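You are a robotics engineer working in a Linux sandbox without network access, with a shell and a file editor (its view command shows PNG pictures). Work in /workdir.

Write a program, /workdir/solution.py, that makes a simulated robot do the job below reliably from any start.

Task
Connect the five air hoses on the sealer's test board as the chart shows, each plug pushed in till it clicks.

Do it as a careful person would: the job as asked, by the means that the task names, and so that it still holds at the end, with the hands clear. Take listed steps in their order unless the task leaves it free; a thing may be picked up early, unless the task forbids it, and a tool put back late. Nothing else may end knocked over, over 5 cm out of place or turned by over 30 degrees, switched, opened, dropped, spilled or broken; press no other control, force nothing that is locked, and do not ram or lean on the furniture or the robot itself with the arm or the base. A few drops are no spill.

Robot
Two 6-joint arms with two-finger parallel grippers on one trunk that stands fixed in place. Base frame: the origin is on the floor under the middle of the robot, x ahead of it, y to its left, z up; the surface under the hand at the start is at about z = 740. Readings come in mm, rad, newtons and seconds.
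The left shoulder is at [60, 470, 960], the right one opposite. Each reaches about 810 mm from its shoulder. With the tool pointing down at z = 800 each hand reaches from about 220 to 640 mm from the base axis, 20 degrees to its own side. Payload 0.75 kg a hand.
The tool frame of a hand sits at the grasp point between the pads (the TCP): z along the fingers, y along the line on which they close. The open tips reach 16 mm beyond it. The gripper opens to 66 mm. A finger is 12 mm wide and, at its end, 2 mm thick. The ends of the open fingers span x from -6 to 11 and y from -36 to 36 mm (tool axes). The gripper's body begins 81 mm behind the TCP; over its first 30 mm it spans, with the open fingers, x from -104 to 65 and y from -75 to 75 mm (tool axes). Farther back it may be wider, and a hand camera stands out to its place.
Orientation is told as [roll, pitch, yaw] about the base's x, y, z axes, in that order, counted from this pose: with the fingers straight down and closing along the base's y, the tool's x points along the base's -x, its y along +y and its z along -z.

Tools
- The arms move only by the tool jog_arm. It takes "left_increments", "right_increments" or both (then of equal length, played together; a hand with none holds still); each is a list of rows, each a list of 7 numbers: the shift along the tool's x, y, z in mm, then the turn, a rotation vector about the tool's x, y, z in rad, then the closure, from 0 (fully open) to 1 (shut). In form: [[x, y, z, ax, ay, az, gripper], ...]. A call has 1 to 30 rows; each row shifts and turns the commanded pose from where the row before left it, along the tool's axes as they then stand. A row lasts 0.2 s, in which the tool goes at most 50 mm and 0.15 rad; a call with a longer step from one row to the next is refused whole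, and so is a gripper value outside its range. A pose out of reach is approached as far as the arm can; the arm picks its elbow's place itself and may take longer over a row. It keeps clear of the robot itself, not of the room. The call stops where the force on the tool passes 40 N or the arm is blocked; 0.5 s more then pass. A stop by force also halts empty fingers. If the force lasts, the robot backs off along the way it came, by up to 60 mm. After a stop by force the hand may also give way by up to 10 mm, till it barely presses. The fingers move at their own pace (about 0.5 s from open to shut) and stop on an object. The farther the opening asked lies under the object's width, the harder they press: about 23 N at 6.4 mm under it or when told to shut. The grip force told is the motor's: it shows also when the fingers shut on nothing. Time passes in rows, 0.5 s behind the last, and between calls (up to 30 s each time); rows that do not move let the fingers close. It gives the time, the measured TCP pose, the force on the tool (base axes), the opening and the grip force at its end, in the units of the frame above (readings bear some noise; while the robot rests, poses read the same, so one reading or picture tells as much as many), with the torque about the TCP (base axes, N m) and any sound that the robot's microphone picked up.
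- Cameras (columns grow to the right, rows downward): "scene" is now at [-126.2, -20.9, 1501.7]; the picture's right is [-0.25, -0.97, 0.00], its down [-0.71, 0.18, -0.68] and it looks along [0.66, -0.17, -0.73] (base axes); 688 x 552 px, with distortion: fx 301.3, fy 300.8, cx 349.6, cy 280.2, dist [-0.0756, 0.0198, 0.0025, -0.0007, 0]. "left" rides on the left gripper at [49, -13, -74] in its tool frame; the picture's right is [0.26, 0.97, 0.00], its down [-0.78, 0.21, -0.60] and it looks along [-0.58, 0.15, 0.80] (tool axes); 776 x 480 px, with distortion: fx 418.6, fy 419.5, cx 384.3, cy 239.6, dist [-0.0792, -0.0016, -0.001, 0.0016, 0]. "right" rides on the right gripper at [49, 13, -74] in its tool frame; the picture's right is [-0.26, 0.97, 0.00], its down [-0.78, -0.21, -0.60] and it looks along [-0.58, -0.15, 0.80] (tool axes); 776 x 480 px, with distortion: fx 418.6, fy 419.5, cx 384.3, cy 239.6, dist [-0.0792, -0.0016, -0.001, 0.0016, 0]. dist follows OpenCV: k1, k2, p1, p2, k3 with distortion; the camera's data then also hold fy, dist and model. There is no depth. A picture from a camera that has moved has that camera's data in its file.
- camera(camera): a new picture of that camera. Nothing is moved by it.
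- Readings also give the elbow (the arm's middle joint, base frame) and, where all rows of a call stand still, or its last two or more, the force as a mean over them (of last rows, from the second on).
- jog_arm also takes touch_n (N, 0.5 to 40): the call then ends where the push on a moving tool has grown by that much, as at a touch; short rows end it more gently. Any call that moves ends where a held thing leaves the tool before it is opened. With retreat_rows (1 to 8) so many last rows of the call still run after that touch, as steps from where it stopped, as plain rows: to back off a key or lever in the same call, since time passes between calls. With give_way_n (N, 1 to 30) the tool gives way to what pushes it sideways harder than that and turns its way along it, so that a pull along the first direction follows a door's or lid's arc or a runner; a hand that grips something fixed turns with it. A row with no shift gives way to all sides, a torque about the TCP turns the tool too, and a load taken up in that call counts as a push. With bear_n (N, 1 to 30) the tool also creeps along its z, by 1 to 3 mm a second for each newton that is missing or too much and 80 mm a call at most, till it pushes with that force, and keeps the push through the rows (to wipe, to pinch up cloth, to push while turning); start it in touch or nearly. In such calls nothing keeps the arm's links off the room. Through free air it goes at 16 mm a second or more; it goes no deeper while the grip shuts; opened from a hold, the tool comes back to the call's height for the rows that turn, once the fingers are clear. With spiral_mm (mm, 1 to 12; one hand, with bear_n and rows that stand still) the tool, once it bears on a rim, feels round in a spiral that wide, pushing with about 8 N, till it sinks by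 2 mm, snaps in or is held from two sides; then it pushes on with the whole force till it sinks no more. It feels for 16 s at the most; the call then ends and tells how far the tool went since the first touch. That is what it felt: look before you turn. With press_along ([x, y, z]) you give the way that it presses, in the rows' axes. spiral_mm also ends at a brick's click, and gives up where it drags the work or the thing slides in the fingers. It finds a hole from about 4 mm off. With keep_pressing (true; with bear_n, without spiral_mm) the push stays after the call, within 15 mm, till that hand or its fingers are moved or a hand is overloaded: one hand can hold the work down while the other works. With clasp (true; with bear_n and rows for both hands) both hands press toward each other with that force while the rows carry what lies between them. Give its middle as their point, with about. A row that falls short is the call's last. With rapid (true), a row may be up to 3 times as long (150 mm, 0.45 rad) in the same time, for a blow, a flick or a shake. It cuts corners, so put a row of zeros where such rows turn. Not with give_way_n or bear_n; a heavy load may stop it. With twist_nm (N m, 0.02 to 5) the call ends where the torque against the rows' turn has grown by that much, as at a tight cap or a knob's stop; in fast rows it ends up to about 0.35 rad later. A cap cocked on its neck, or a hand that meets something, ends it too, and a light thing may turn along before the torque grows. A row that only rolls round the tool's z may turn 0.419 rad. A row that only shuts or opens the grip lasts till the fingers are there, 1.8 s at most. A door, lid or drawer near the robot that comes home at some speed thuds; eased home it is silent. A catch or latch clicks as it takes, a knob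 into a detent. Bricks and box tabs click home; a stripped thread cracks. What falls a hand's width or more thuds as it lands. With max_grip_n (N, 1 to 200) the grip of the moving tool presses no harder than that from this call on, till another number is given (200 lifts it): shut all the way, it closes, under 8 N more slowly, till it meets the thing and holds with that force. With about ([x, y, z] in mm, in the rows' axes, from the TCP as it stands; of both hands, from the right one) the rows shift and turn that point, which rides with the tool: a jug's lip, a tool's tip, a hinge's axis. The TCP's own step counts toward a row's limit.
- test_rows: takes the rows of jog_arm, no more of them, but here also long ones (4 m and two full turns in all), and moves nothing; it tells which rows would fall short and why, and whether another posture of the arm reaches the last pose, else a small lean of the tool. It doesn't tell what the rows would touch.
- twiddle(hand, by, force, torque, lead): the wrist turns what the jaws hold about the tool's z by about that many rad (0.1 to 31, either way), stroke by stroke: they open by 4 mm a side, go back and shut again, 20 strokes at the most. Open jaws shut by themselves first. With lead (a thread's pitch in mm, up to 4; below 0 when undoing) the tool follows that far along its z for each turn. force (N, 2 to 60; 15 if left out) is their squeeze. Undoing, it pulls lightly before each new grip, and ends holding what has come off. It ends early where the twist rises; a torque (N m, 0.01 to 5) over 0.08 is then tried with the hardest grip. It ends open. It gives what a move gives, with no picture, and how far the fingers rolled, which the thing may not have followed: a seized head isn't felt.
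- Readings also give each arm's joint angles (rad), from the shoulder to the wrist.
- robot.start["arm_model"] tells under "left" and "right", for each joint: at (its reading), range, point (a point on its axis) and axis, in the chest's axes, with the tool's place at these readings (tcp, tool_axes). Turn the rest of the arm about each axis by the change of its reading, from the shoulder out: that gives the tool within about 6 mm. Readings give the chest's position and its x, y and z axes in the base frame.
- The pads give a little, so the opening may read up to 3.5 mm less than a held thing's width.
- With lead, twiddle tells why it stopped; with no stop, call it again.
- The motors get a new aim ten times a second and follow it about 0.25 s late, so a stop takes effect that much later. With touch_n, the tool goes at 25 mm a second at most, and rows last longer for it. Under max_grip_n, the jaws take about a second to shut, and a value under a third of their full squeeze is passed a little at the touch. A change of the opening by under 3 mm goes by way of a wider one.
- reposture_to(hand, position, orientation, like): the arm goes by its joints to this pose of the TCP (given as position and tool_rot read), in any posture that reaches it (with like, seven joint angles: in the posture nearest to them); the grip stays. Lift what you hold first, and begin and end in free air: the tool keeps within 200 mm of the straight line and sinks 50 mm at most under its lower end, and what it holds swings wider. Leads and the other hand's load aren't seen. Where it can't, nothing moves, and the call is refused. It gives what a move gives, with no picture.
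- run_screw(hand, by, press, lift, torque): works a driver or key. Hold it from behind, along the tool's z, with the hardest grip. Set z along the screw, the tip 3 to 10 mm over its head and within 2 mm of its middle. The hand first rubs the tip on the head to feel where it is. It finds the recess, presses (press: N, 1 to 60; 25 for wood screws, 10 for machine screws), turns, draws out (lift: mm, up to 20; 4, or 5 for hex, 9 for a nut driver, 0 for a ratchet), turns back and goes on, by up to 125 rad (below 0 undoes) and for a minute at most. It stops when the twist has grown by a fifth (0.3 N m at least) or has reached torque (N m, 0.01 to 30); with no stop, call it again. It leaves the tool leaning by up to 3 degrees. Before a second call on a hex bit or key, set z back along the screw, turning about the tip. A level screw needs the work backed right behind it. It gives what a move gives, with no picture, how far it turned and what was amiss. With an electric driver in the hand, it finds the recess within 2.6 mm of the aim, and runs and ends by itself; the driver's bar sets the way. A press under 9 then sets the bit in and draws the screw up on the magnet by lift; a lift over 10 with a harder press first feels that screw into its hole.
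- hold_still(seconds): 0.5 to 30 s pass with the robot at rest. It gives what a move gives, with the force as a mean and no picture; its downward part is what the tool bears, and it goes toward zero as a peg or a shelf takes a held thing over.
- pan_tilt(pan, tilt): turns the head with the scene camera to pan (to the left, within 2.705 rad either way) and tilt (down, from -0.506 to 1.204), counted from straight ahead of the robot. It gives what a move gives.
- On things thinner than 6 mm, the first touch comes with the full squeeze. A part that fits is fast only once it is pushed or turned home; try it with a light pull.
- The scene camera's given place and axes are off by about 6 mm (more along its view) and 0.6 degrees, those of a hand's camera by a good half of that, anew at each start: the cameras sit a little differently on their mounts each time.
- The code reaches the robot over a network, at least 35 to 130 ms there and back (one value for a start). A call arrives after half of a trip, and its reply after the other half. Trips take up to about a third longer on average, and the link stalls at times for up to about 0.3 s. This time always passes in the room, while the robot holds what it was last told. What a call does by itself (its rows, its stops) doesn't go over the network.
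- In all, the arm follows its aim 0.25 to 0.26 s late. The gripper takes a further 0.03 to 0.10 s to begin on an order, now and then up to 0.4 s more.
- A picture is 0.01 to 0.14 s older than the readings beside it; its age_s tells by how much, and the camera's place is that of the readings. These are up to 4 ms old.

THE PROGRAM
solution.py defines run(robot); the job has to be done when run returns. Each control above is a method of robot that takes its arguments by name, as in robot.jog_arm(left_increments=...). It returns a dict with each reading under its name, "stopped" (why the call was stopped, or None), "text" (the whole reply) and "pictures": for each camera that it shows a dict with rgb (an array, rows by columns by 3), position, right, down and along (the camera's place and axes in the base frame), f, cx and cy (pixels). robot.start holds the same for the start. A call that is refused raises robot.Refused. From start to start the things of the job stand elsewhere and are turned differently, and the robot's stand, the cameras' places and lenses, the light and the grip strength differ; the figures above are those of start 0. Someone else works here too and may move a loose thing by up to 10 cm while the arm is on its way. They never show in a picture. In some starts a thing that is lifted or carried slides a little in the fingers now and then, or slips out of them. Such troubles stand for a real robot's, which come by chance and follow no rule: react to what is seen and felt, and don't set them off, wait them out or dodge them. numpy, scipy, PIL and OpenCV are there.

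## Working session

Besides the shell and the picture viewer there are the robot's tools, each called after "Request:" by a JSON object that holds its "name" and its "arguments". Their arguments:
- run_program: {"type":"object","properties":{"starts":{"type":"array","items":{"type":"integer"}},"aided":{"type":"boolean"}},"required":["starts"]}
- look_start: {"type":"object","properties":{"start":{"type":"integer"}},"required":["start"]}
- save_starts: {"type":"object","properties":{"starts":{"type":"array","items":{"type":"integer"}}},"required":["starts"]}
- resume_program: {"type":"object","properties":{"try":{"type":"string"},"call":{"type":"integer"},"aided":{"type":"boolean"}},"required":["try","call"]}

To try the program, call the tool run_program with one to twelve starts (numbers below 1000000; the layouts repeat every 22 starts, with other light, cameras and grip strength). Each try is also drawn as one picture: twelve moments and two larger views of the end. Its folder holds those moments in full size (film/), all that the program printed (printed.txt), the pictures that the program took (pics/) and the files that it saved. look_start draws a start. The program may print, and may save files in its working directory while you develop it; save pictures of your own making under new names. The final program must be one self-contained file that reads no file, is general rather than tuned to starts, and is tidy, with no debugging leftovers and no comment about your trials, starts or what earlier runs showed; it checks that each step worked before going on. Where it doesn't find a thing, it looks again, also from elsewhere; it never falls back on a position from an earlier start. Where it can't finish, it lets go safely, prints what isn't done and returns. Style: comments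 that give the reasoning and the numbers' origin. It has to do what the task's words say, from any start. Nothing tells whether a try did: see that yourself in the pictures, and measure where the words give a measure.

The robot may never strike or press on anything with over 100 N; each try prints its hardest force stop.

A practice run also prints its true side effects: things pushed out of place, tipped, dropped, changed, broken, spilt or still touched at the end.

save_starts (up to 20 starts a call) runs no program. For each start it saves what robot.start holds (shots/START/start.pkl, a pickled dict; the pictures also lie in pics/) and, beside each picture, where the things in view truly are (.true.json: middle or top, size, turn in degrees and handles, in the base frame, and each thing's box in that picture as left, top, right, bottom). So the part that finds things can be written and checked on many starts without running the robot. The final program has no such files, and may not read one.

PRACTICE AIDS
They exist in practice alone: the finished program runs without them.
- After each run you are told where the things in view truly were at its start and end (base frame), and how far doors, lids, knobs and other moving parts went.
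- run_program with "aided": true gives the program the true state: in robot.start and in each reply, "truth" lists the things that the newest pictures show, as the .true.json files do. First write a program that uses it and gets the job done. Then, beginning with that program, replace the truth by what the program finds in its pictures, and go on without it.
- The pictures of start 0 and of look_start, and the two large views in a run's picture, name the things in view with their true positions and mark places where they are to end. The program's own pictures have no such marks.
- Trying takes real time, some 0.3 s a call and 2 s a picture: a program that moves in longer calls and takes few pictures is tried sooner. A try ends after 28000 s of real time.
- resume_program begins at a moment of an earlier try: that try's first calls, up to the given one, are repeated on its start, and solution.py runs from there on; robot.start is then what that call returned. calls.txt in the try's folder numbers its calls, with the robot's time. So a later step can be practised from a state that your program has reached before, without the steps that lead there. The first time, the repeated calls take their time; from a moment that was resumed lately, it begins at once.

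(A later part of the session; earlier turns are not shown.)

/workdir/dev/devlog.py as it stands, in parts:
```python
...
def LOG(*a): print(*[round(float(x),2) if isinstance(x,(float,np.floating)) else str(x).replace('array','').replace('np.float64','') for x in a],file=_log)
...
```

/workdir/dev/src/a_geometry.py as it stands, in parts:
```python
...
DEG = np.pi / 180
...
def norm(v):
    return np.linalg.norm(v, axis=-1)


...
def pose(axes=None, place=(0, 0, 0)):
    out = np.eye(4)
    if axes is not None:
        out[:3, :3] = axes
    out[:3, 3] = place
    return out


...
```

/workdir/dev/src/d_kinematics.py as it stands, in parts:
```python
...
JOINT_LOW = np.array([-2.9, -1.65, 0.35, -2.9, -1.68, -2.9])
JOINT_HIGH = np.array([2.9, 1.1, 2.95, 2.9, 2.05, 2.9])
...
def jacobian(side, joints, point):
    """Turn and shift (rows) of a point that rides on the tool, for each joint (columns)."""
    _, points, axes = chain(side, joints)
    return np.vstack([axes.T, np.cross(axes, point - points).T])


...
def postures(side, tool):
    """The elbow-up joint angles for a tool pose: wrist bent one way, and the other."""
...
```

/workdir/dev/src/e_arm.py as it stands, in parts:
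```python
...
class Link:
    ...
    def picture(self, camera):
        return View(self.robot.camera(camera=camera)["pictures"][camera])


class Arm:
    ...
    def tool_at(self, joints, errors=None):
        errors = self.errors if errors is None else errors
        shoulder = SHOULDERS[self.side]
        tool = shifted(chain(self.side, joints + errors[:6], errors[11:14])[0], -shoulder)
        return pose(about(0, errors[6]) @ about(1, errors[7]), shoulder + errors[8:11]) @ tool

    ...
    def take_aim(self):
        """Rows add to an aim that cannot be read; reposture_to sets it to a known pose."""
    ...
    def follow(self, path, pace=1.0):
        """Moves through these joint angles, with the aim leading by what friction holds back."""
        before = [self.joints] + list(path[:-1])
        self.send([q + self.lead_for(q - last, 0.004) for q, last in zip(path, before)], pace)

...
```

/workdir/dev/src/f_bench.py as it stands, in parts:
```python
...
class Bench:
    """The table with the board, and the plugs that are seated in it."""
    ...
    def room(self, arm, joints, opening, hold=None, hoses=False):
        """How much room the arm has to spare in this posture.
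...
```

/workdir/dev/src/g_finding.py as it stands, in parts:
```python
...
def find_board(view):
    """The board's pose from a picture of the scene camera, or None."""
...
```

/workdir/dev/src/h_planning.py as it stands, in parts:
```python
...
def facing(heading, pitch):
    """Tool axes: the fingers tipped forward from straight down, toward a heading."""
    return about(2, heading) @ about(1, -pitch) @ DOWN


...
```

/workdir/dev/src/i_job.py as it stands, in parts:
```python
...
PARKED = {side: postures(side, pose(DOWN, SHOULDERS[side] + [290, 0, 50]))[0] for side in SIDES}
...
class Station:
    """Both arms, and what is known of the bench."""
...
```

View /workdir/runs/025_start239354/film.png

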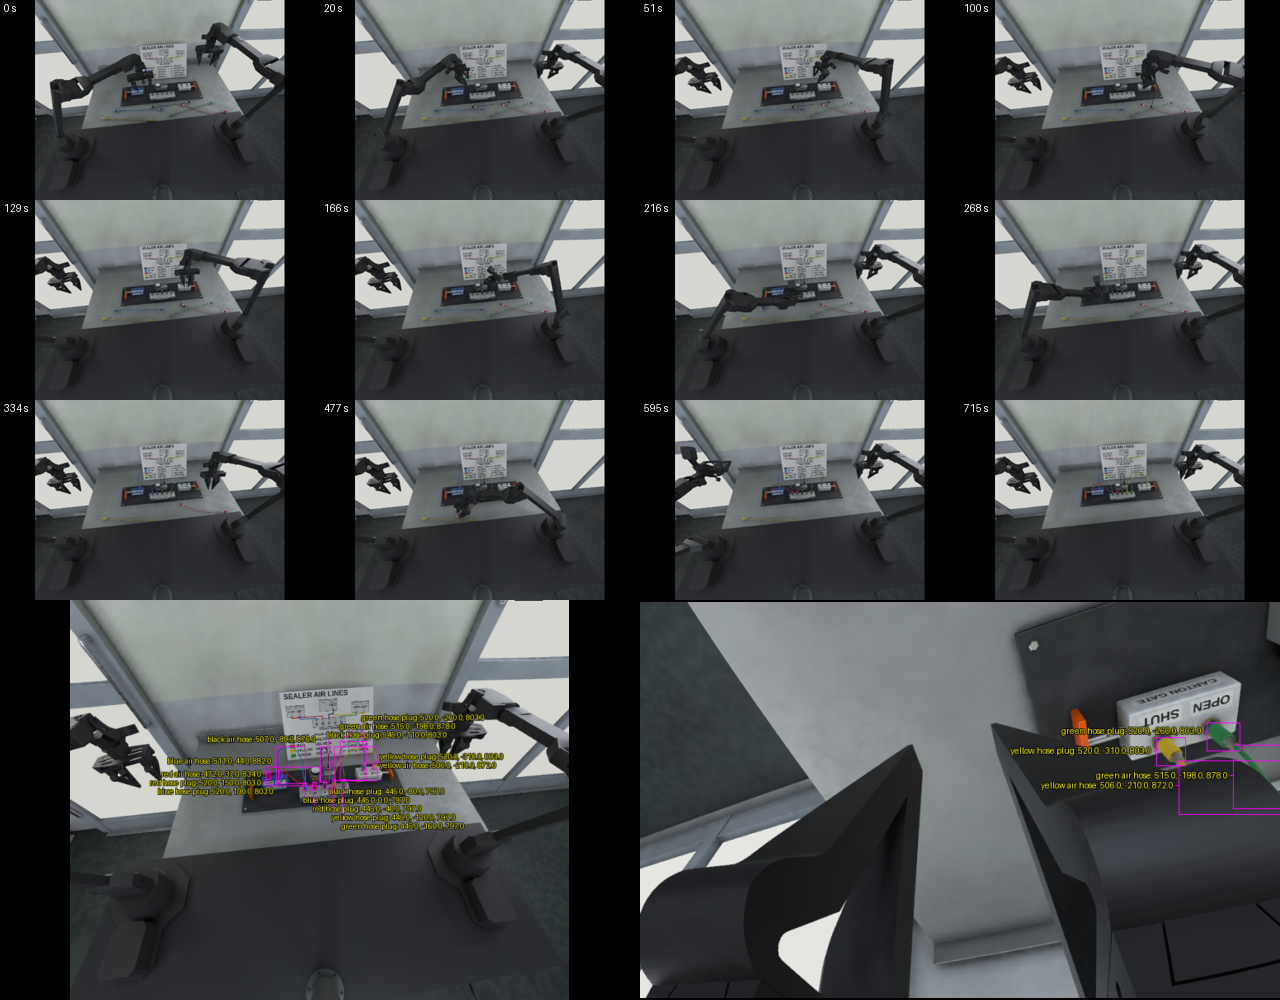

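```bash
cd /workdir && grep -n -B2 -A2 reposture runs/025_start239354/calls.txt | cut -d' ' -f2- | tr '\n' ';' | sed 's/--/\n/g'; echo; cat dev/build.sh dev/devlog.py; cat dev/src/h_planning.py
```

```text
0.1 s camera;3.7 s jog_arm;4.5 s reposture_to;6.6 s jog_arm;7.4 s reposture_to;7.5 s camera;14.0 s jog_arm;
;35.6 s camera;40.9 s jog_arm;41.6 s reposture_to;44.5 s jog_arm;44.5 s camera;
;147.8 s camera;152.3 s jog_arm;153.2 s reposture_to;155.4 s jog_arm;155.4 s camera;
;181.8 s camera;186.7 s jog_arm;187.5 s reposture_to;193.0 s jog_arm;193.0 s camera;
;278.2 s camera;283.7 s jog_arm;284.5 s reposture_to;290.7 s jog_arm;290.7 s camera;
;482.6 s camera;488.5 s jog_arm;489.3 s reposture_to;494.0 s jog_arm;494.0 s camera;
;558.8 s jog_arm;563.0 s jog_arm;564.3 s reposture_to;571.5 s jog_arm;572.5 s jog_arm;573.4 s reposture_to;579.2 s jog_arm;580.4 s reposture_to;586.5 s jog_arm;587.3 s reposture_to;593.9 s jog_arm;594.7 s reposture_to;601.5 s jog_arm;601.6 s camera;603.8 s jog_arm;604.5 s reposture_to;610.2 s jog_arm;610.2 s camera;
;709.4 s jog_arm;714.7 s jog_arm;715.5 s reposture_to;
#!/bin/sh
cd /workdir; cat dev/src/*.py dev/devlog.py $1 > solution.py; python -m pyflakes solution.py 2>/dev/null || python -m py_compile solution.py
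import pickle,time
np.set_printoptions(precision=1,suppress=True,linewidth=190)
_log=open('log.txt','w',buffering=1)
def LOG(*a): print(*[round(float(x),2) if isinstance(x,(float,np.floating)) else str(x).replace('array','').replace('np.float64','') for x in a],file=_log)
def SAY(*a): LOG(*a); print(a[0],a[1].split()[-1],end='; ')
def draw(view,*fits):
    im=np.clip(view.rgb[...,::-1],0,255).astype(np.uint8).copy()
    for f in fits:
        if f is None: continue
        e,p,n,j,s=f._layout(f.step,0)
        if not len(e): continue
        off,tr,sh=f._measure(e,p,n,2)
        for q,o,t,v in zip(p,off,tr,sh):
            if v: cv2.circle(im,tuple(np.rint(q*8).astype(int)),6,(0,255,0) if t>0 and abs(o)<1 else (0,0,255),-1,cv2.LINE_AA,3)
    return im
_n=[0]; _job=[]; _rec=open('views.pkl','wb')
def _picture(self,camera):
    r=self.robot.camera(camera=camera); v=View(r['pictures'][camera]); _n[0]+=1; v.n=_n[0]; v.truth=r.get('truth'); return v
Link.picture=_picture
_prep=Station.prepare
def _prepare(self): _job.append(self); _prep(self)
Station.prepare=_prepare
def HOOK(x): pass
def MARK(x): pass
def SHOW(name,view,*fits):
    b=_job[0].bench; a=_job[0].arm
    pickle.dump(dict(n=view.n,name=name,frame=view.frame,mask=cv2.imencode('.png',view.open)[1],truth=view.truth,board=b and b.board,seated=b and set(b.seated),
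        tool=a and a.tool,hold=a and a.hold,joints=a and a.joints,side=a and a.side,arms=[(x.errors,x.told_mount) for x in _job[0].arms],fits=[(view.frame@f.frame,f.share) for f in fits if f]),_rec); _rec.flush()
    cv2.imwrite('d%03d_%s.jpg'%(view.n,name.replace(' ','_')),draw(view,*fits),[1,88]); return 'd%03d'%view.n
def NOTE(r):
    x=[l for l in r['text'].split('\n') if not l.startswith(('left_','right_','chest','head','time','stops so far','heard: snap')) and 'joints allow' not in l]
    if x: LOG('   note',r['time_s'],x)
_run=run; _t0=time.time()
def _report(self,m): SAY('M',self.socket); LOG('MISHAP',m)
Connection.report=_report
def run(robot): _run(robot); print('sim %d real %d cpu %d pics %d'%(_job[0].link.readings['time_s'],time.time()-_t0,time.process_time(),_n[0]))


# ---------------------------------------------------------------------------
# Choosing where to look from, how to grasp, and from which side to insert.
#
# A lying plug is grasped aslant, its tip toward the hand's camera.  The same
# grasp then holds it upright, with the hand sloping down toward the socket and
# the camera low enough to see both the tip and the socket's mouth.
#
# Costs only rank the choices: 1 is a slight drawback, 3 is worth an extra grasp.
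# ---------------------------------------------------------------------------

GRASP_OPENING = 24.0   # 5 mm of play at each side of the sleeve, yet narrow among other hoses
LOOK_OPENING = 40.0    # wide enough to see a plug between the fingers from the hovering hand
TOWARD_CAMERA = unit([0.5, 0, -0.87])   # backing off this way keeps a plug in the picture
HOVER = 70.0
# The angles between fingers and plug, with what each costs.  The flattest leaves the
# gripper's body 35 mm over the table.  Those over 78 degrees, and the one with the tail
# toward the camera, only serve to fetch a plug that lies awkwardly.
BEST_SLANT = 57 * DEG
SLANTS = {BEST_SLANT: 0.0, 65 * DEG: 0.3, 73 * DEG: 0.9, 90 * DEG: 0.3, 108 * DEG: 1.0, -90 * DEG: 1.0}
INSERTING_SLANTS = 32 * DEG, 78 * DEG
LEANS = np.array([0, 10, -10, 20, -20, 28, -28]) * DEG   # about the plug's axis
# Where along the plug the fingers shut, from what opening, and at what cost: beside
# a block there may only be room for narrow jaws, or at the ferrule or the stem.
PINCHES = ((-2, GRASP_OPENING, 0.0), (-2, 18, 1.5), (-21, 14, 3.0), (21, 11, 4.0))
FULL_BITE, FIRM_BITE, SHALLOW_BITE = 6.5, 4.5, 3.7   # how far the fingertips pass the plug's axis
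MOST_SPIN = 3.6   # rad; spinning the hand farther would wind the hose round the fingers

Grasp = namedtuple("Grasp", "plug slant lean along opening arm joints cost", defaults=(None, None, 0))
Entry = namedtuple("Entry", "cost heading joints")


def facing(heading, pitch):
    """Tool axes: the fingers tipped forward from straight down, toward a heading."""
    return about(2, heading) @ about(1, -pitch) @ DOWN


def backed(tool, distance):
    return tool @ pose(None, distance * TOWARD_CAMERA)


def awkwardness(joints):
    """A nearly straight wrist or elbow makes small moves of the tool inexact."""
    return (5 * max(0, 0.4 - abs(joints[4])) + 4 * max(0, 0.8 - joints[2])
            + 0.05 * (abs(joints[3]) + abs(joints[5])))


def turning_cost(start, goal):
    """The cost of turning the wrist between two postures with a plug in the fingers."""
    turn = goal - start
    return np.inf if abs(turn[3] + turn[5]) > MOST_SPIN else 0.15 * np.abs(turn[3:]).sum()


def nearby_posture(arm, tool, joints):
    """The posture for this pose that a short straight move from `joints` gives, or None."""
    reached = arm.straight(tool, joints)[-1]
    miss = step_between(arm.tool_at(reached), tool)
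    return reached if norm(miss[3:]) < 3 and norm(miss[:3]) < 5 * DEG else None


def viewpoint(bench, arm, target, distance, pitch, heading=None):
    """A posture, near the given pitch and heading, from which the camera sees the target, or None."""
    sight = apply(arm.mount(), distance * unit([0, -0.33, 1]))   # just above the fingertips
    options = []
    for turn, tip in itertools.product(np.arange(-180, 180, 15) * DEG, np.arange(-50, 50, 10) * DEG):
        axes = facing(turn, tip)
        for joints in arm.postures(pose(axes, target - axes @ sight)):
            off_wish = 3 * abs(tip - pitch) + (0.3 * abs(turn) if heading is None
                                               else 2 * abs(wrap(turn - heading)))
            options.append((off_wish + 0.3 * (awkwardness(joints) + norm(joints - arm.joints)), joints))
    return next((joints for _, joints in sorted(options, key=lambda option: option[0])
                 if bench.room(arm, joints, FULL_OPENING, hoses=True) > 30), None)


def planned_hold(slant, along=0):
    """The plug's pose in the tool frame, with the fingertips' lower corner at full bite.

    Its x axis points to the side of the hand."""
    depth = (FULL_BITE - 5 * abs(np.cos(slant))) / abs(np.sin(slant))
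    axes = about(1, slant) @ about(2, np.pi * (slant < 0))
    return pose(axes, FINGER_TIP.mean(0) - depth * EZ - along * axes[:, 2])


def slant_of(hold):
    return np.arctan2(hold[0, 2], hold[2, 2])


def along_of(hold):
    """Where along a held plug the pads are."""
    return apply(inverse(hold), planned_hold(BEST_SLANT)[:3, 3])[2]


def grasp_pose(bench, grasp, shallow=False):
    """The tool's pose on a lying plug, and the bite that the ground leaves it."""
    leaning = grasp.plug @ pose(about(2, grasp.lean))
    tool = leaning @ inverse(planned_hold(grasp.slant, grasp.along))
    tips = np.concatenate([on_finger(FINGER_TIP, sign, grasp.opening + 2) for sign in (1, -1)])
    depth = SHALLOW_BITE if shallow else max(SLEEVE_RADIUS, bench.gaps(grasp.plug[None, :3, 3])[0])
    short = max(0, grasp.plug[2, 3] - depth - apply(tool, tips)[:, 2].min()) / leaning[2, 0]
    return shifted(tool, short * leaning[:3, 0]), FULL_BITE - short


def hover_posture(bench, grasp):
    """The posture from which this grasp begins, or None if the hand has no room for it."""
    arm, tool = grasp.arm, grasp_pose(bench, grasp)[0]
    joints = arm.polish(grasp.joints, tool)
    for distance in (0, 25, HOVER):
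        joints = nearby_posture(arm, backed(tool, distance), joints)
        opening = LOOK_OPENING if distance == HOVER else grasp.opening
        if joints is None or bench.room(arm, joints, opening) < 0:
            return None
    return joints


def over_mouth(mouth, heading, hold, height, before=0.0):
    """The tool's pose with the held plug upright and its tip this high over a mouth."""
    ahead = about(2, heading)[:, 0]
    plug = pose(axes_from(-EZ, -ahead), mouth - before * ahead + (height + PLUG_TIP) * EZ)
    return plug @ inverse(hold)


def entries(bench, arm, hold, mouth):
    """The headings with which a plug in this hold can be inserted, and the postures before it."""
    found = []
    for heading in np.arange(-90, 91, 10) * DEG:
        home = over_mouth(mouth, heading, hold, -SEAT_DEPTH)
        for joints in arm.postures(home):
            joints = arm.polish(joints, home)
            if bench.room(arm, joints, GRASP_OPENING) < 1:
                continue
            before = nearby_posture(arm, over_mouth(mouth, heading, hold, 24, 25), joints)
            if before is not None and bench.room(arm, before, GRASP_OPENING, hold) > 1:
                cramped = max(0, 12 - bench.room(arm, joints, GRASP_OPENING, hoses=True))
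                found.append(Entry(awkwardness(joints) + abs(heading) + 0.1 * cramped, heading, before))
    return found


def best_entry(options, joints):
    """The cheapest entry that can follow a posture, or None."""
    options = [entry._replace(cost=entry.cost + turning_cost(joints, entry.joints)) for entry in options]
    return min((entry for entry in options if entry.cost < np.inf),
               key=lambda entry: entry.cost, default=None)


class Planner:
    """Plans the way of a plug into one socket."""

    REGRIP, PASS = 2.5, 3.0   # the costs of shifting the grip, and of laying the plug down

    def __init__(self, bench, arms, socket, tether, favoured):
        """`favoured` are the sides whose arms may insert the plug without causing more work later."""
        self.bench, self.arms, self.tether = bench, arms, tether
        self.later = {arm: self.PASS * (arm.side not in favoured) for arm in arms}
        self.entries = {(arm, slant): entries(bench, arm, planned_hold(slant), bench.mouth(socket))
                        for arm in arms for slant in SLANTS if 0 < slant < INSERTING_SLANTS[1]}
        self.ease = {arm: min((entry.cost for entry in self.entries[arm, BEST_SLANT]), default=np.inf)
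                     + self.later[arm] for arm in arms}
        self.inserter = min(arms, key=self.ease.get)
        if self.ease[self.inserter] == np.inf:
            raise Mishap(f"neither hand has room at {socket}")
        self.tried = []   # grasps that have come to nothing

    def tried_at(self, plug):
        return [grasp for grasp in self.tried if norm(grasp.plug[:3, 3] - plug[:3, 3]) < 20]

    def sequel(self, grasp, bite):
        """What it costs to get from a grasp into the socket."""
        entry = best_entry(self.entries.get((grasp.arm, grasp.slant), []), grasp.joints)
        if entry and bite > FIRM_BITE and abs(grasp.along) < SLEEVE_HALF:
            return entry.cost + self.later[grasp.arm]
        return self.REGRIP + min(self.ease[grasp.arm] if grasp.slant > 0 else np.inf,
                                 self.PASS + self.ease[self.inserter])

    def grasp(self, plug):
        """The best grasp of a lying plug, or None."""
        options = []
        for slant, lean, (along, opening, cost) in itertools.product(SLANTS, LEANS, PINCHES):
            tool, bite = grasp_pose(self.bench, Grasp(plug, slant, lean, along, opening))
            cost += SLANTS[slant] + 6 * abs(lean) + sum(old.slant == slant for old in self.tried_at(plug))
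            reached = [Grasp(plug, slant, lean, along, opening, arm, joints)
                       for arm in self.arms if bite > 0 for joints in arm.postures(tool)]
            options += [grasp._replace(cost=cost + awkwardness(grasp.joints) + self.sequel(grasp, bite))
                        for grasp in reached]
        return next((grasp for grasp in sorted(options, key=lambda grasp: grasp.cost)
                     if hover_posture(self.bench, grasp) is not None), None)

    def resting_places(self, arm, taker, other_end, hose_gaps):
        """Poses for the held plug on bare table, within easy reach of `taker`; the best first.

        The plug should point away from the hose's other end, with little slack between,
        or the hose springs it round.  Other hoses should be over 32 mm off (half the open
        jaws), and the shoulder about 420 mm (the middle of its reach)."""
        places = apply(self.bench.board, list(itertools.product(
            range(TABLE_FRONT + 55, PLATE[0][0] - 40, 12), range(-480, 481, 20), [SLEEVE_RADIUS])))
        away = (places - other_end)[:, :2]
        costs = (np.maximum(32 - hose_gaps(places), 0) / 4 + norm(places - arm.tool[:3, 3]) / 500
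                 + np.abs(norm((places - SHOULDERS[taker.side])[:, :2]) - 420) / 120
                 + np.maximum(190 - norm(away), 0) / 80
                 + np.maximum(280 - places[:, 0], 0) / 20)   # nearer, the robot's platform is in the way
        spots = [(cost + turn ** 2, place, np.arctan2(way[1], way[0]) + turn)
                 for cost, place, way in zip(costs, places, away) for turn in np.arange(-60, 61, 20) * DEG
                 if not self.tether or norm(way) < self.tether.reach]
        return (lying(place, heading) for _, place, heading in sorted(spots, key=lambda spot: spot[0]))

    def setting_down(self, arm, other_end, hose_gaps, regrip):
        """The tool's pose to set the held plug on the table and the posture over it, or None.

        With `regrip` the hand must have room there to tip over to the best slant."""
        slant = slant_of(arm.hold)
        slant = np.sign(slant) * np.clip(abs(slant), BEST_SLANT, max(SLANTS))
        hold = pose(planned_hold(slant)[:3, :3], arm.hold[:3, 3])
        for plug in self.resting_places(arm, arm if regrip else self.inserter, other_end, hose_gaps):
            tool = plug @ inverse(hold)
            for joints in arm.postures(tool):
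                if turning_cost(arm.joints, joints) + awkwardness(joints) > 2:
                    continue
                lowest = np.r_[fingers_at(GRASP_OPENING), apply(arm.hold, [PLUG_TIP * EZ])]
                tool = shifted(tool, max(0, 0.5 - self.bench.gaps(apply(tool, lowest)).min()) * EZ)
                joints = arm.polish(joints, tool)
                above = nearby_posture(arm, shifted(tool, 35 * EZ), joints)
                if (above is not None and self.bench.room(arm, joints, GRASP_OPENING) > 0
                        and (not regrip or self.can_regrip(arm, plug, joints))):
                    return tool, above
        return None

    def can_regrip(self, arm, plug, joints):
        """Whether the hand can tip to the best slant and a little more, lift the plug and insert it."""
        tool = plug @ inverse(planned_hold(BEST_SLANT - 4 * DEG))
        for distance in (0, 35):
            joints = nearby_posture(arm, backed(tool, distance), joints)
            if (joints is None or awkwardness(joints) > 0.6
                    or self.bench.room(arm, joints, GRASP_OPENING) < 0):
                return False
        return best_entry(self.entries[arm, BEST_SLANT], joints) is not None
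```

View /workdir/runs/025_start239354/film/10_595s.png

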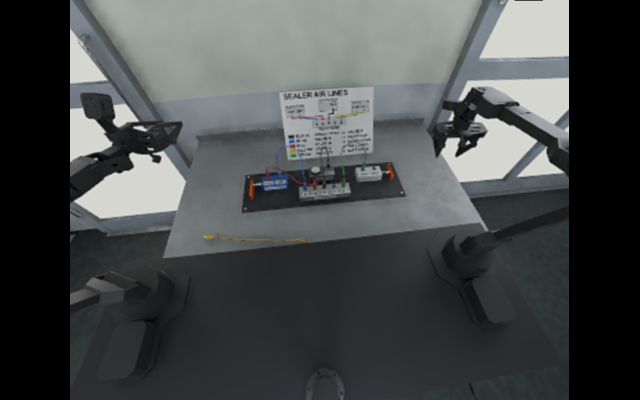

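```bash
cd /workdir && awk '$2>552 && $2<612' runs/025_start239354/calls.txt | tr '\n' ';'; cat > solution.py <<'E'
def run(robot):
    print(robot.start['text'])
E
```

```text
360 558.8 s jog_arm;361 563.0 s jog_arm;362 564.3 s reposture_to;363 571.5 s jog_arm;364 572.5 s jog_arm;365 573.4 s reposture_to;366 579.2 s jog_arm;367 580.4 s reposture_to;368 586.5 s jog_arm;369 587.3 s reposture_to;370 593.9 s jog_arm;371 594.7 s reposture_to;372 601.5 s jog_arm;373 601.6 s camera;374 603.8 s jog_arm;375 604.5 s reposture_to;376 610.2 s jog_arm;377 610.2 s camera;378 611.9 s jog_arm;379 611.9 s camera;
```

Request:
{"name": "resume_program", "arguments": {"try": "025_start239354", "call": 360}}

```text
start 239354: the program ran to its end; ended at 559 s after 0 calls; force stops 0; side effects: none; picture: runs/026_start239354/film.png
truly, at the start (base frame, mm): black air hose middle [351.0, -142.0, 744.0]; black hose plug middle [346.0, 6.0, 747.0], turned 119.0 degrees; black hose plug middle [356.0, -290.0, 747.0], turned 87.0 degrees; blue air hose middle [332.0, 119.0, 743.0]; blue hose plug middle [348.0, 296.0, 747.0], turned 94.0 degrees; blue hose plug middle [315.0, -58.0, 747.0], turned 118.0 degrees; red air hose middle [262.0, -383.0, 743.0]; red hose plug middle [341.0, -226.0, 747.0], turned 36.0 degrees; red hose plug middle [234.0, -553.0, 747.0], turned 141.0 degrees; yellow air hose middle [259.0, 203.0, 743.0]; yellow hose plug middle [287.0, 379.0, 747.0], turned 105.0 degrees; yellow hose plug middle [231.0, 27.0, 747.0], turned 92.0 degrees; green air hose middle [293.0, -297.0, 745.0]; green hose plug middle [256.0, -123.0, 747.0], turned 143.0 degrees; green hose plug middle [326.0, -472.0, 747.0], turned 81.0 degrees
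truly, at the end (base frame, mm): black air hose middle [507.0, -89.0, 876.0]; black hose plug middle [445.0, -80.0, 797.0], turned -1.0 degrees; black hose plug middle [545.0, -110.0, 803.0], turned -140.0 degrees; blue air hose middle [511.0, 44.0, 882.0]; blue hose plug middle [520.0, 100.0, 803.0], turned 0.0 degrees; blue hose plug middle [445.0, 0.0, 797.0], turned 178.0 degrees; red air hose middle [472.0, 37.0, 834.0]; red hose plug middle [445.0, -40.0, 797.0], turned 2.0 degrees; red hose plug middle [520.0, 150.0, 803.0], turned -161.0 degrees; yellow air hose middle [258.0, 203.0, 743.0]; yellow hose plug middle [287.0, 379.0, 747.0], turned 12.0 degrees; yellow hose plug middle [231.0, 27.0, 747.0], turned 15.0 degrees; green air hose middle [510.0, -199.0, 882.0]; green hose plug middle [445.0, -160.0, 797.0], turned -4.0 degrees; green hose plug middle [520.0, -260.0, 803.0], turned 178.0 degrees
time_s: 558.8
left_position: [222.0, 353.2, 1157.6]
left_tool_rot: [-2.67, 1.346, -0.139]
left_force: [0.1, -0.4, 3.1]
left_moment: [0.0, 0.03, 0.17]
left_gripper_width: 66.0
left_finger_force: 0.0
left_joint angles: [0.805, -1.442, 0.0, 2.81, 1.564, -0.18, 1.436]
left_elbow: [-141.1, 678.9, 1058.0]
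right_position: [349.5, -470.1, 1016.9]
right_tool_rot: [-0.004, -0.007, 0.005]
right_force: [0.3, -0.2, -0.2]
right_moment: [-0.03, 0.0, 0.0]
right_gripper_width: 65.7
right_finger_force: 0.1
right_joint angles: [0.002, -0.222, 0.0, 1.957, -0.003, 1.4, -0.003]
right_elbow: [51.9, -470.0, 1265.9]
left joints allow a turn about the tool's z of: [6.283, -2.967]
chest position: [-0.0, 0.0, 960.0]
chest axes: [[1.0, 0.0, 0.0], [0.0, 1.0, 0.0], [0.0, 0.0, 1.0]]
head pan, tilt: [-0.117, 0.942]
```

Request:
{"name": "resume_program", "arguments": {"try": "025_start239354", "call": 361}}

```text
start 239354: the program ran to its end; ended at 563 s after 0 calls; force stops 0; side effects: none; picture: runs/027_start239354/film.png
truly, at the start (base frame, mm): black air hose middle [351.0, -142.0, 744.0]; black hose plug middle [346.0, 6.0, 747.0], turned 119.0 degrees; black hose plug middle [356.0, -290.0, 747.0], turned 87.0 degrees; blue air hose middle [332.0, 119.0, 743.0]; blue hose plug middle [348.0, 296.0, 747.0], turned 94.0 degrees; blue hose plug middle [315.0, -58.0, 747.0], turned 118.0 degrees; red air hose middle [262.0, -383.0, 743.0]; red hose plug middle [341.0, -226.0, 747.0], turned 36.0 degrees; red hose plug middle [234.0, -553.0, 747.0], turned 141.0 degrees; yellow air hose middle [259.0, 203.0, 743.0]; yellow hose plug middle [287.0, 379.0, 747.0], turned 105.0 degrees; yellow hose plug middle [231.0, 27.0, 747.0], turned 92.0 degrees; green air hose middle [293.0, -297.0, 745.0]; green hose plug middle [256.0, -123.0, 747.0], turned 143.0 degrees; green hose plug middle [326.0, -472.0, 747.0], turned 81.0 degrees
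truly, at the end (base frame, mm): black air hose middle [507.0, -89.0, 876.0]; black hose plug middle [445.0, -80.0, 797.0], turned -1.0 degrees; black hose plug middle [545.0, -110.0, 803.0], turned -140.0 degrees; blue air hose middle [511.0, 44.0, 882.0]; blue hose plug middle [520.0, 100.0, 803.0], turned 0.0 degrees; blue hose plug middle [445.0, 0.0, 797.0], turned 178.0 degrees; red air hose middle [472.0, 37.0, 834.0]; red hose plug middle [445.0, -40.0, 797.0], turned 2.0 degrees; red hose plug middle [520.0, 150.0, 803.0], turned -161.0 degrees; yellow air hose middle [258.0, 203.0, 743.0]; yellow hose plug middle [287.0, 379.0, 747.0], turned 12.0 degrees; yellow hose plug middle [231.0, 27.0, 747.0], turned 15.0 degrees; green air hose middle [510.0, -199.0, 882.0]; green hose plug middle [445.0, -160.0, 797.0], turned -4.0 degrees; green hose plug middle [520.0, -260.0, 803.0], turned 178.0 degrees
time_s: 563.0
left_position: [226.5, 378.4, 1144.0]
left_tool_rot: [-1.192, -0.188, 1.007]
left_force: [-1.8, 3.0, -4.5]
left_moment: [0.12, 0.06, 0.1]
left_gripper_width: 66.0
left_finger_force: 0.0
left_joint angles: [1.04, -1.292, 0.0, 2.464, 2.494, -0.937, -1.134]
left_elbow: [-78.1, 704.9, 1100.0]
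left hand out of reach, approached as far as the arm can: row 16 (row 16: joint 4 at its end (1 is at the shoulder); short by 3.0 mm and 0.122 rad)
right_position: [349.5, -470.1, 1016.9]
right_tool_rot: [-0.004, -0.007, 0.005]
right_force: [0.3, -0.2, -0.2]
right_moment: [-0.04, 0.0, 0.0]
right_gripper_width: 65.7
right_finger_force: 0.1
right_joint angles: [0.002, -0.222, 0.0, 1.957, -0.003, 1.4, -0.003]
right_elbow: [51.9, -470.0, 1265.9]
left joints allow a turn about the tool's z of: [1.745, -4.712]
chest position: [-0.0, 0.0, 960.0]
chest axes: [[1.0, 0.0, 0.0], [0.0, 1.0, 0.0], [0.0, 0.0, 1.0]]
head pan, tilt: [-0.117, 0.942]
```

Request:
{"name": "resume_program", "arguments": {"try": "025_start239354", "call": 364}}

```text
start 239354: the program ran to its end; ended at 573 s after 0 calls; force stops 0; side effects: none; picture: runs/028_start239354/film.png
truly, at the start (base frame, mm): black air hose middle [351.0, -142.0, 744.0]; black hose plug middle [346.0, 6.0, 747.0], turned 119.0 degrees; black hose plug middle [356.0, -290.0, 747.0], turned 87.0 degrees; blue air hose middle [332.0, 119.0, 743.0]; blue hose plug middle [348.0, 296.0, 747.0], turned 94.0 degrees; blue hose plug middle [315.0, -58.0, 747.0], turned 118.0 degrees; red air hose middle [262.0, -383.0, 743.0]; red hose plug middle [341.0, -226.0, 747.0], turned 36.0 degrees; red hose plug middle [234.0, -553.0, 747.0], turned 141.0 degrees; yellow air hose middle [259.0, 203.0, 743.0]; yellow hose plug middle [287.0, 379.0, 747.0], turned 105.0 degrees; yellow hose plug middle [231.0, 27.0, 747.0], turned 92.0 degrees; green air hose middle [293.0, -297.0, 745.0]; green hose plug middle [256.0, -123.0, 747.0], turned 143.0 degrees; green hose plug middle [326.0, -472.0, 747.0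], turned 81.0 degrees
truly, at the end (base frame, mm): black air hose middle [507.0, -89.0, 876.0]; black hose plug middle [445.0, -80.0, 797.0], turned -1.0 degrees; black hose plug middle [545.0, -110.0, 803.0], turned -140.0 degrees; blue air hose middle [511.0, 44.0, 882.0]; blue hose plug middle [520.0, 100.0, 803.0], turned 0.0 degrees; blue hose plug middle [445.0, 0.0, 797.0], turned 178.0 degrees; red air hose middle [472.0, 37.0, 834.0]; red hose plug middle [445.0, -40.0, 797.0], turned 2.0 degrees; red hose plug middle [520.0, 150.0, 803.0], turned -161.0 degrees; yellow air hose middle [258.0, 203.0, 743.0]; yellow hose plug middle [287.0, 379.0, 747.0], turned 12.0 degrees; yellow hose plug middle [231.0, 27.0, 747.0], turned 15.0 degrees; green air hose middle [510.0, -199.0, 882.0]; green hose plug middle [445.0, -160.0, 797.0], turned -4.0 degrees; green hose plug middle [520.0, -260.0, 803.0], turned 178.0 degrees
time_s: 572.5
left_position: [244.8, 421.8, 1149.0]
left_tool_rot: [-0.066, -0.684, -0.019]
left_force: [-0.2, -3.4, 4.4]
left_moment: [0.58, -0.15, 0.29]
left_gripper_width: 66.0
left_finger_force: 0.0
left_joint angles: [0.499, -0.942, 0.0, 2.107, 2.901, -1.335, -2.709]
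left_elbow: [-123.1, 568.9, 1184.0]
right_position: [349.5, -470.1, 1017.0]
right_tool_rot: [-0.004, -0.007, 0.005]
right_force: [0.3, -0.2, -0.2]
right_moment: [-0.04, 0.0, 0.0]
right_gripper_width: 65.7
right_finger_force: 0.1
right_joint angles: [0.002, -0.222, 0.0, 1.957, -0.003, 1.4, -0.003]
right_elbow: [51.9, -470.0, 1265.9]
left joints allow a turn about the tool's z of: [0.349, -5.76]
chest position: [-0.0, 0.0, 960.0]
chest axes: [[1.0, 0.0, 0.0], [0.0, 1.0, 0.0], [0.0, 0.0, 1.0]]
head pan, tilt: [-0.117, 0.942]
stops so far: 1
stopped in row 3 (left hand): the arm was blocked; the commanded pose is now the measured one
```

Request:
{"name": "resume_program", "arguments": {"try": "025_start239354", "call": 368}}

```text
start 239354: the program ran to its end; ended at 586 s after 0 calls; force stops 0; side effects: none; picture: runs/029_start239354/film.png
truly, at the start (base frame, mm): black air hose middle [351.0, -142.0, 744.0]; black hose plug middle [346.0, 6.0, 747.0], turned 119.0 degrees; black hose plug middle [356.0, -290.0, 747.0], turned 87.0 degrees; blue air hose middle [332.0, 119.0, 743.0]; blue hose plug middle [348.0, 296.0, 747.0], turned 94.0 degrees; blue hose plug middle [315.0, -58.0, 747.0], turned 118.0 degrees; red air hose middle [262.0, -383.0, 743.0]; red hose plug middle [341.0, -226.0, 747.0], turned 36.0 degrees; red hose plug middle [234.0, -553.0, 747.0], turned 141.0 degrees; yellow air hose middle [259.0, 203.0, 743.0]; yellow hose plug middle [287.0, 379.0, 747.0], turned 105.0 degrees; yellow hose plug middle [231.0, 27.0, 747.0], turned 92.0 degrees; green air hose middle [293.0, -297.0, 745.0]; green hose plug middle [256.0, -123.0, 747.0], turned 143.0 degrees; green hose plug middle [326.0, -472.0, 747.0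], turned 81.0 degrees
truly, at the end (base frame, mm): black air hose middle [507.0, -89.0, 876.0]; black hose plug middle [445.0, -80.0, 797.0], turned -1.0 degrees; black hose plug middle [545.0, -110.0, 803.0], turned -140.0 degrees; blue air hose middle [511.0, 44.0, 882.0]; blue hose plug middle [520.0, 100.0, 803.0], turned 0.0 degrees; blue hose plug middle [445.0, 0.0, 797.0], turned 178.0 degrees; red air hose middle [472.0, 37.0, 834.0]; red hose plug middle [445.0, -40.0, 797.0], turned 2.0 degrees; red hose plug middle [520.0, 150.0, 803.0], turned -161.0 degrees; yellow air hose middle [258.0, 203.0, 743.0]; yellow hose plug middle [287.0, 379.0, 747.0], turned 12.0 degrees; yellow hose plug middle [231.0, 27.0, 747.0], turned 15.0 degrees; green air hose middle [510.0, -199.0, 882.0]; green hose plug middle [445.0, -160.0, 797.0], turned -4.0 degrees; green hose plug middle [520.0, -260.0, 803.0], turned 178.0 degrees
time_s: 586.5
left_position: [298.0, 424.8, 1158.3]
left_tool_rot: [1.105, -1.401, -1.284]
left_force: [1.8, -3.5, 3.5]
left_moment: [0.96, -0.12, 0.24]
left_gripper_width: 66.0
left_finger_force: 0.0
left_joint angles: [0.248, -1.175, 0.0, 2.602, 2.819, -0.232, -2.974]
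left_elbow: [-186.1, 531.9, 1131.0]
right_position: [349.5, -470.1, 1017.0]
right_tool_rot: [-0.004, -0.008, 0.005]
right_force: [0.2, -0.2, -0.2]
right_moment: [-0.04, 0.0, 0.0]
right_gripper_width: 65.7
right_finger_force: 0.1
right_joint angles: [0.002, -0.222, 0.0, 1.957, -0.003, 1.4, -0.003]
right_elbow: [51.9, -470.0, 1265.9]
left joints allow a turn about the tool's z of: [0.175, -6.109]
chest position: [-0.0, 0.0, 960.0]
chest axes: [[1.0, 0.0, 0.0], [0.0, 1.0, 0.0], [0.0, 0.0, 1.0]]
head pan, tilt: [-0.117, 0.942]
stops so far: 2
stopped in row 26 (left hand): the arm was blocked; the commanded pose is now the measured one
```

```bash
cd /workdir && cp tmp/final_v2.py solution.py && grep -h -E "out of reach|blocked" runs/0{17,20}_*/log.txt | cut -c1-200 | head -20; echo; python - <<'E'
import glob,re
import numpy as np
n=0;flip=0;bad=[]
for f in sorted(glob.glob('runs/017_*/log.txt')+glob.glob('runs/020_*/log.txt')):
    last={}
    for l in open(f):
        m=re.match(r'\s*travel (\w+) (\d+) \[(.*?)\] lag \[(.*?)\]',l)
        if m:
            q=np.array(m[3].split(),float); lag=np.array(m[4].split(),float); n+=1
            p=last.get(m[1])
            if p is not None and p[4]*q[4]<0: flip+=1
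            if np.abs(lag[[0,1,2,4]]).max()>45: bad.append((f,m[1],p,q,lag))
            last[m[1]]=q
print(n,flip,len(bad))
for b in bad: print(*b)
# reposture calls per run of the final version
for f in sorted(glob.glob('runs/02[245]_*/calls.txt')):
    L=[l.split() for l in open(f)]
    t=[float(l[1]) for l in L if l[3]=='reposture_to']
    print(f.split('/')[1][4:],len(t),[round(b) for a,b in zip(t[2:],t[3:]) if b-a<12],end=' | ')
E
```

```text
   note 308.2 ["left hand out of reach, approached as far as the arm can: row 25 (row 25: the arm can't take that pose from this posture; short by 24.0 mm and 0.105 rad)"]
   note 582.8 ["left hand out of reach, approached as far as the arm can: row 21 (row 21: the arm can't take that pose from this posture; short by 12.0 mm and 0.052 rad)"]

1547 211 1
runs/020_start97/log.txt left [ 37.  37.  63.  19.  71. 106.] [ 55.  59.  25. -11.  93.  84.] [  0. -26.  56.  -3. -33.   6.]
start147241 8 [] | start163449 11 [549] | start19138 8 [] | start312707 9 [] | start355732 9 [] | start359719 8 [] | start536262 8 [] | start549201 8 [] | start676513 8 [] | start784206 8 [] | start827724 8 [] | start103933 8 [] | start182896 8 [] | start200294 8 [] | start230322 8 [] | start262726 8 [] | start403173 8 [] | start561707 8 [] | start588676 8 [] | start641573 8 [] | start890458 8 [] | start891139 8 [] | start190883 10 [519] | start239354 14 [573, 580, 587, 595, 604] | start240257 8 [] | start2784 8 [] | start286988 8 [] | start302206 8 [] | start310897 8 [] | start417336 8 [] | start452449 9 [] | start777677 9 [] | start7889 8 [] | 
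```

```bash
cd /workdir && cat > dev/x_wrist.py <<'E'

import inspect
def path_v(arm, corners, goal, unbend, keep):
    legs = norm(np.diff(corners, axis=0)) + 1e-3
    across = np.r_[0, 0, np.cumsum(legs[1:-1]) / legs[1:-1].sum(), 1]
    turn = goal - arm.joints
    sweep = np.abs(turn[3:]).max() + unbend * abs(goal[4] + arm.joints[4])
    joints, path = arm.joints.copy(), []
    for k, leg in enumerate(legs):
        count = int(np.ceil(max(leg / 35, sweep * (across[k + 1] - across[k]) / 0.13) - 0.05))
        for part in np.linspace(0, 1, count + 1)[1:]:
            share = across[k] + part * (across[k + 1] - across[k])
            joints[3:] = (arm.joints + share * turn)[3:]
            joints[4] -= unbend * np.sin(np.pi * share) * (joints[4] - np.clip(joints[4], -keep, keep))
            for _ in range(3):
                place = arm.tool_at(joints)[:3, 3]
                rows = jacobian(arm.side, joints + arm.errors[:6], place)[3:, :3]
                miss = corners[k] + part * (corners[k + 1] - corners[k]) - place
                change = np.linalg.solve(rows.T @ rows + 900 * np.eye(3), rows.T @ miss)
                joints[:3] = np.clip(joints[:3] + np.clip(change, -0.1, 0.1), JOINT_LOW[:3], JOINT_HIGH[:3])
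            path.append(joints.copy())
    return path + list(np.linspace(joints, goal, 2 + int(np.abs(goal - joints).max() / 0.06))[1:])

def run(robot):
    st = Station(robot); _job.append(st)
    for arm in st.arms:
        arm.follow(list(np.linspace(arm.joints, PARKED[arm.side], 5)[1:]), 0.8); arm.take_aim()
    st.bench = Bench(find_board(st.link.picture("scene")))
    arm = st.arms[0]
    rng = np.random.default_rng(int(abs(robot.start['left_position'][0]) * 1000 + abs(robot.start['right_position'][1]) * 10))
    tally = {}
    for trial in range(90):
        unbend, keep = [(0, 0), (1, 0), (1, 0.3)][trial % 3]
        for _ in range(400):
            tool = pose(facing(rng.uniform(-np.pi, np.pi), rng.uniform(-40, 60) * DEG), [rng.uniform(260, 450), rng.uniform(150, 450), rng.uniform(1020, 1100)])
            qs = arm.postures(tool)
            if not qs: continue
            goal = qs[rng.integers(len(qs))]
            if abs(goal[3] - arm.joints[3]) < 1.0 or abs(goal[4]) < 0.3: continue
            a, b = arm.tool[:3, 3], tool[:3, 3]
            c = np.array([a, a, b, b]); c[1:3, 2] = max(a[2], b[2])
            path = path_v(arm, c, goal, unbend, keep)
            if all(st.bench.room(arm, q, 66) > 40 and q[2] < 2.85 for q in path): break
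        else: continue
        q0 = arm.joints; flip = bool(q0[4] * goal[4] < 0)
        try:
            arm.follow(path); res = 'ok' if np.abs(arm.joints - goal).max() < 0.15 else 'other'
        except CutShort: res = 'cut'
        except Mishap: res = 'blocked'
        LOG(trial, unbend, keep, flip, res, q0, goal, arm.joints)
        tally.setdefault((unbend, keep, flip), []).append(res)
        if res != 'ok': arm.take_aim()
    for k in sorted(tally): print(k, {r: tally[k].count(r) for r in set(tally[k])})
E
sh dev/build.sh dev/x_wrist.py
```

```text
(no output)
```

Request:
{"name": "run_program", "arguments": {"starts": [0,8,20], "aided": true}}

```text
start 0: the program ran to its end; ended at 859 s after 189 calls; force stops 0; side effects: none; picture: runs/030_start0/film.png
truly, at the start (base frame, mm): black air hose middle [381.0, -165.0, 744.0]; black hose plug middle [376.0, -17.0, 747.0], turned 117.0 degrees; black hose plug middle [386.0, -313.0, 747.0], turned 102.0 degrees; blue air hose middle [338.0, 79.0, 743.0]; blue hose plug middle [357.0, 256.0, 747.0], turned 94.0 degrees; blue hose plug middle [319.0, -98.0, 747.0], turned 117.0 degrees; red air hose middle [295.0, -382.0, 743.0]; red hose plug middle [283.0, -204.0, 747.0], turned 112.0 degrees; red hose plug middle [307.0, -560.0, 747.0], turned 114.0 degrees; yellow air hose middle [288.0, 145.0, 743.0]; yellow hose plug middle [316.0, 321.0, 747.0], turned 105.0 degrees; yellow hose plug middle [260.0, -31.0, 747.0], turned 92.0 degrees; green air hose middle [354.0, -409.0, 743.0]; green hose plug middle [339.0, -232.0, 747.0], turned 109.0 degrees; green hose plug middle [368.0, -587.0, 747.0], turned 112.0 degrees; air line chart middle [760.0, -200.0, 873.0], turned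 -91.0 degrees
truly, at the end (base frame, mm): black air hose middle [381.0, -165.0, 744.0]; black hose plug middle [376.0, -17.0, 747.0], turned 117.0 degrees; black hose plug middle [386.0, -313.0, 747.0], turned 102.0 degrees; blue air hose middle [338.0, 79.0, 743.0]; blue hose plug middle [357.0, 256.0, 747.0], turned 94.0 degrees; blue hose plug middle [319.0, -98.0, 747.0], turned 117.0 degrees; red air hose middle [295.0, -382.0, 743.0]; red hose plug middle [283.0, -204.0, 747.0], turned 112.0 degrees; red hose plug middle [307.0, -560.0, 747.0], turned 114.0 degrees; yellow air hose middle [288.0, 145.0, 743.0]; yellow hose plug middle [316.0, 321.0, 747.0], turned 105.0 degrees; yellow hose plug middle [260.0, -31.0, 747.0], turned 92.0 degrees; green air hose middle [354.0, -409.0, 743.0]; green hose plug middle [339.0, -232.0, 747.0], turned 109.0 degrees; green hose plug middle [368.0, -587.0, 747.0], turned 112.0 degrees
(0, 0, False) {'ok': 3}
(0, 0, True) {'ok': 26, 'cut': 1}
(1, 0, False) {'ok': 7}
(1, 0, True) {'ok': 21, 'cut': 2}
(1, 0.3, False) {'ok': 6}
(1, 0.3, True) {'ok': 24}

start 8: the program ran to its end; ended at 851 s after 181 calls; force stops 0; side effects: none; picture: runs/030_start8/film.png
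truly, at the start (base frame, mm): black air hose middle [483.0, -72.0, 749.0]; black hose plug middle [562.0, 51.0, 755.0], turned 142.0 degrees; black hose plug middle [431.0, -210.0, 747.0], turned -17.0 degrees; blue air hose middle [414.0, 70.0, 743.0]; blue hose plug middle [429.0, 247.0, 747.0], turned 102.0 degrees; blue hose plug middle [401.0, -107.0, 747.0], turned 119.0 degrees; red air hose middle [315.0, -352.0, 743.0]; red hose plug middle [314.0, -174.0, 747.0], turned 108.0 degrees; red hose plug middle [317.0, -530.0, 747.0], turned 110.0 degrees; yellow air hose middle [352.0, 146.0, 743.0]; yellow hose plug middle [358.0, 324.0, 747.0], turned 112.0 degrees; yellow hose plug middle [347.0, -32.0, 747.0], turned 100.0 degrees; green air hose middle [405.0, -355.0, 743.0]; green hose plug middle [367.0, -181.0, 747.0], turned 117.0 degrees; green hose plug middle [444.0, -529.0, 747.0], turned 119.0 degrees
truly, at the end (base frame, mm): black air hose middle [483.0, -72.0, 749.0]; black hose plug middle [562.0, 51.0, 755.0], turned 142.0 degrees; black hose plug middle [431.0, -210.0, 747.0], turned -17.0 degrees; blue air hose middle [414.0, 70.0, 743.0]; blue hose plug middle [429.0, 247.0, 747.0], turned 102.0 degrees; blue hose plug middle [401.0, -107.0, 747.0], turned 119.0 degrees; red air hose middle [315.0, -352.0, 743.0]; red hose plug middle [314.0, -174.0, 747.0], turned 108.0 degrees; red hose plug middle [317.0, -530.0, 747.0], turned 110.0 degrees; yellow air hose middle [352.0, 146.0, 743.0]; yellow hose plug middle [358.0, 324.0, 747.0], turned 112.0 degrees; yellow hose plug middle [347.0, -32.0, 747.0], turned 100.0 degrees; green air hose middle [405.0, -355.0, 743.0]; green hose plug middle [367.0, -181.0, 747.0], turned 117.0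 degrees; green hose plug middle [444.0, -529.0, 747.0], turned 119.0 degrees
(0, 0, False) {'ok': 8}
(0, 0, True) {'ok': 21, 'cut': 1}
(1, 0, False) {'ok': 7, 'cut': 1}
(1, 0, True) {'ok': 20, 'other': 2}
(1, 0.3, False) {'ok': 9}
(1, 0.3, True) {'ok': 20, 'cut': 1}

start 20: the program ran to its end; ended at 840 s after 179 calls; force stops 0; side effects: none; picture: runs/030_start20/film.png
truly, at the start (base frame, mm): black air hose middle [452.0, -95.0, 744.0]; black hose plug middle [447.0, 53.0, 747.0], turned 117.0 degrees; black hose plug middle [459.0, -243.0, 747.0], turned 106.0 degrees; blue air hose middle [437.0, 111.0, 743.0]; blue hose plug middle [503.0, 274.0, 747.0], turned 43.0 degrees; blue hose plug middle [399.0, -62.0, 747.0], turned 101.0 degrees; red air hose middle [346.0, -362.0, 743.0]; red hose plug middle [347.0, -184.0, 747.0], turned 108.0 degrees; red hose plug middle [345.0, -540.0, 747.0], turned 110.0 degrees; yellow air hose middle [328.0, 55.0, 743.0]; yellow hose plug middle [318.0, 233.0, 747.0], turned 117.0 degrees; yellow hose plug middle [338.0, -123.0, 747.0], turned 105.0 degrees; green air hose middle [446.0, -365.0, 743.0]; green hose plug middle [400.0, -193.0, 747.0], turned 125.0 degrees; green hose plug middle [503.0, -532.0, 747.0], turned 140.0 degrees
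truly, at the end (base frame, mm): black air hose middle [452.0, -95.0, 744.0]; black hose plug middle [447.0, 53.0, 747.0], turned 117.0 degrees; black hose plug middle [459.0, -243.0, 747.0], turned 106.0 degrees; blue air hose middle [437.0, 111.0, 743.0]; blue hose plug middle [399.0, -62.0, 747.0], turned 101.0 degrees; red air hose middle [346.0, -362.0, 743.0]; red hose plug middle [347.0, -184.0, 747.0], turned 108.0 degrees; red hose plug middle [345.0, -540.0, 747.0], turned 110.0 degrees; yellow air hose middle [328.0, 55.0, 743.0]; yellow hose plug middle [318.0, 233.0, 747.0], turned 117.0 degrees; yellow hose plug middle [338.0, -123.0, 747.0], turned 105.0 degrees; green air hose middle [446.0, -365.0, 743.0]; green hose plug middle [400.0, -193.0, 747.0], turned 125.0 degrees; green hose plug middle [503.0, -532.0, 747.0], turned 140.0 degrees
(0, 0, False) {'ok': 4}
(0, 0, True) {'ok': 25, 'cut': 1}
(1, 0, False) {'ok': 9}
(1, 0, True) {'ok': 18, 'other': 3}
(1, 0.3, False) {'ok': 4}
(1, 0.3, True) {'ok': 26}
```

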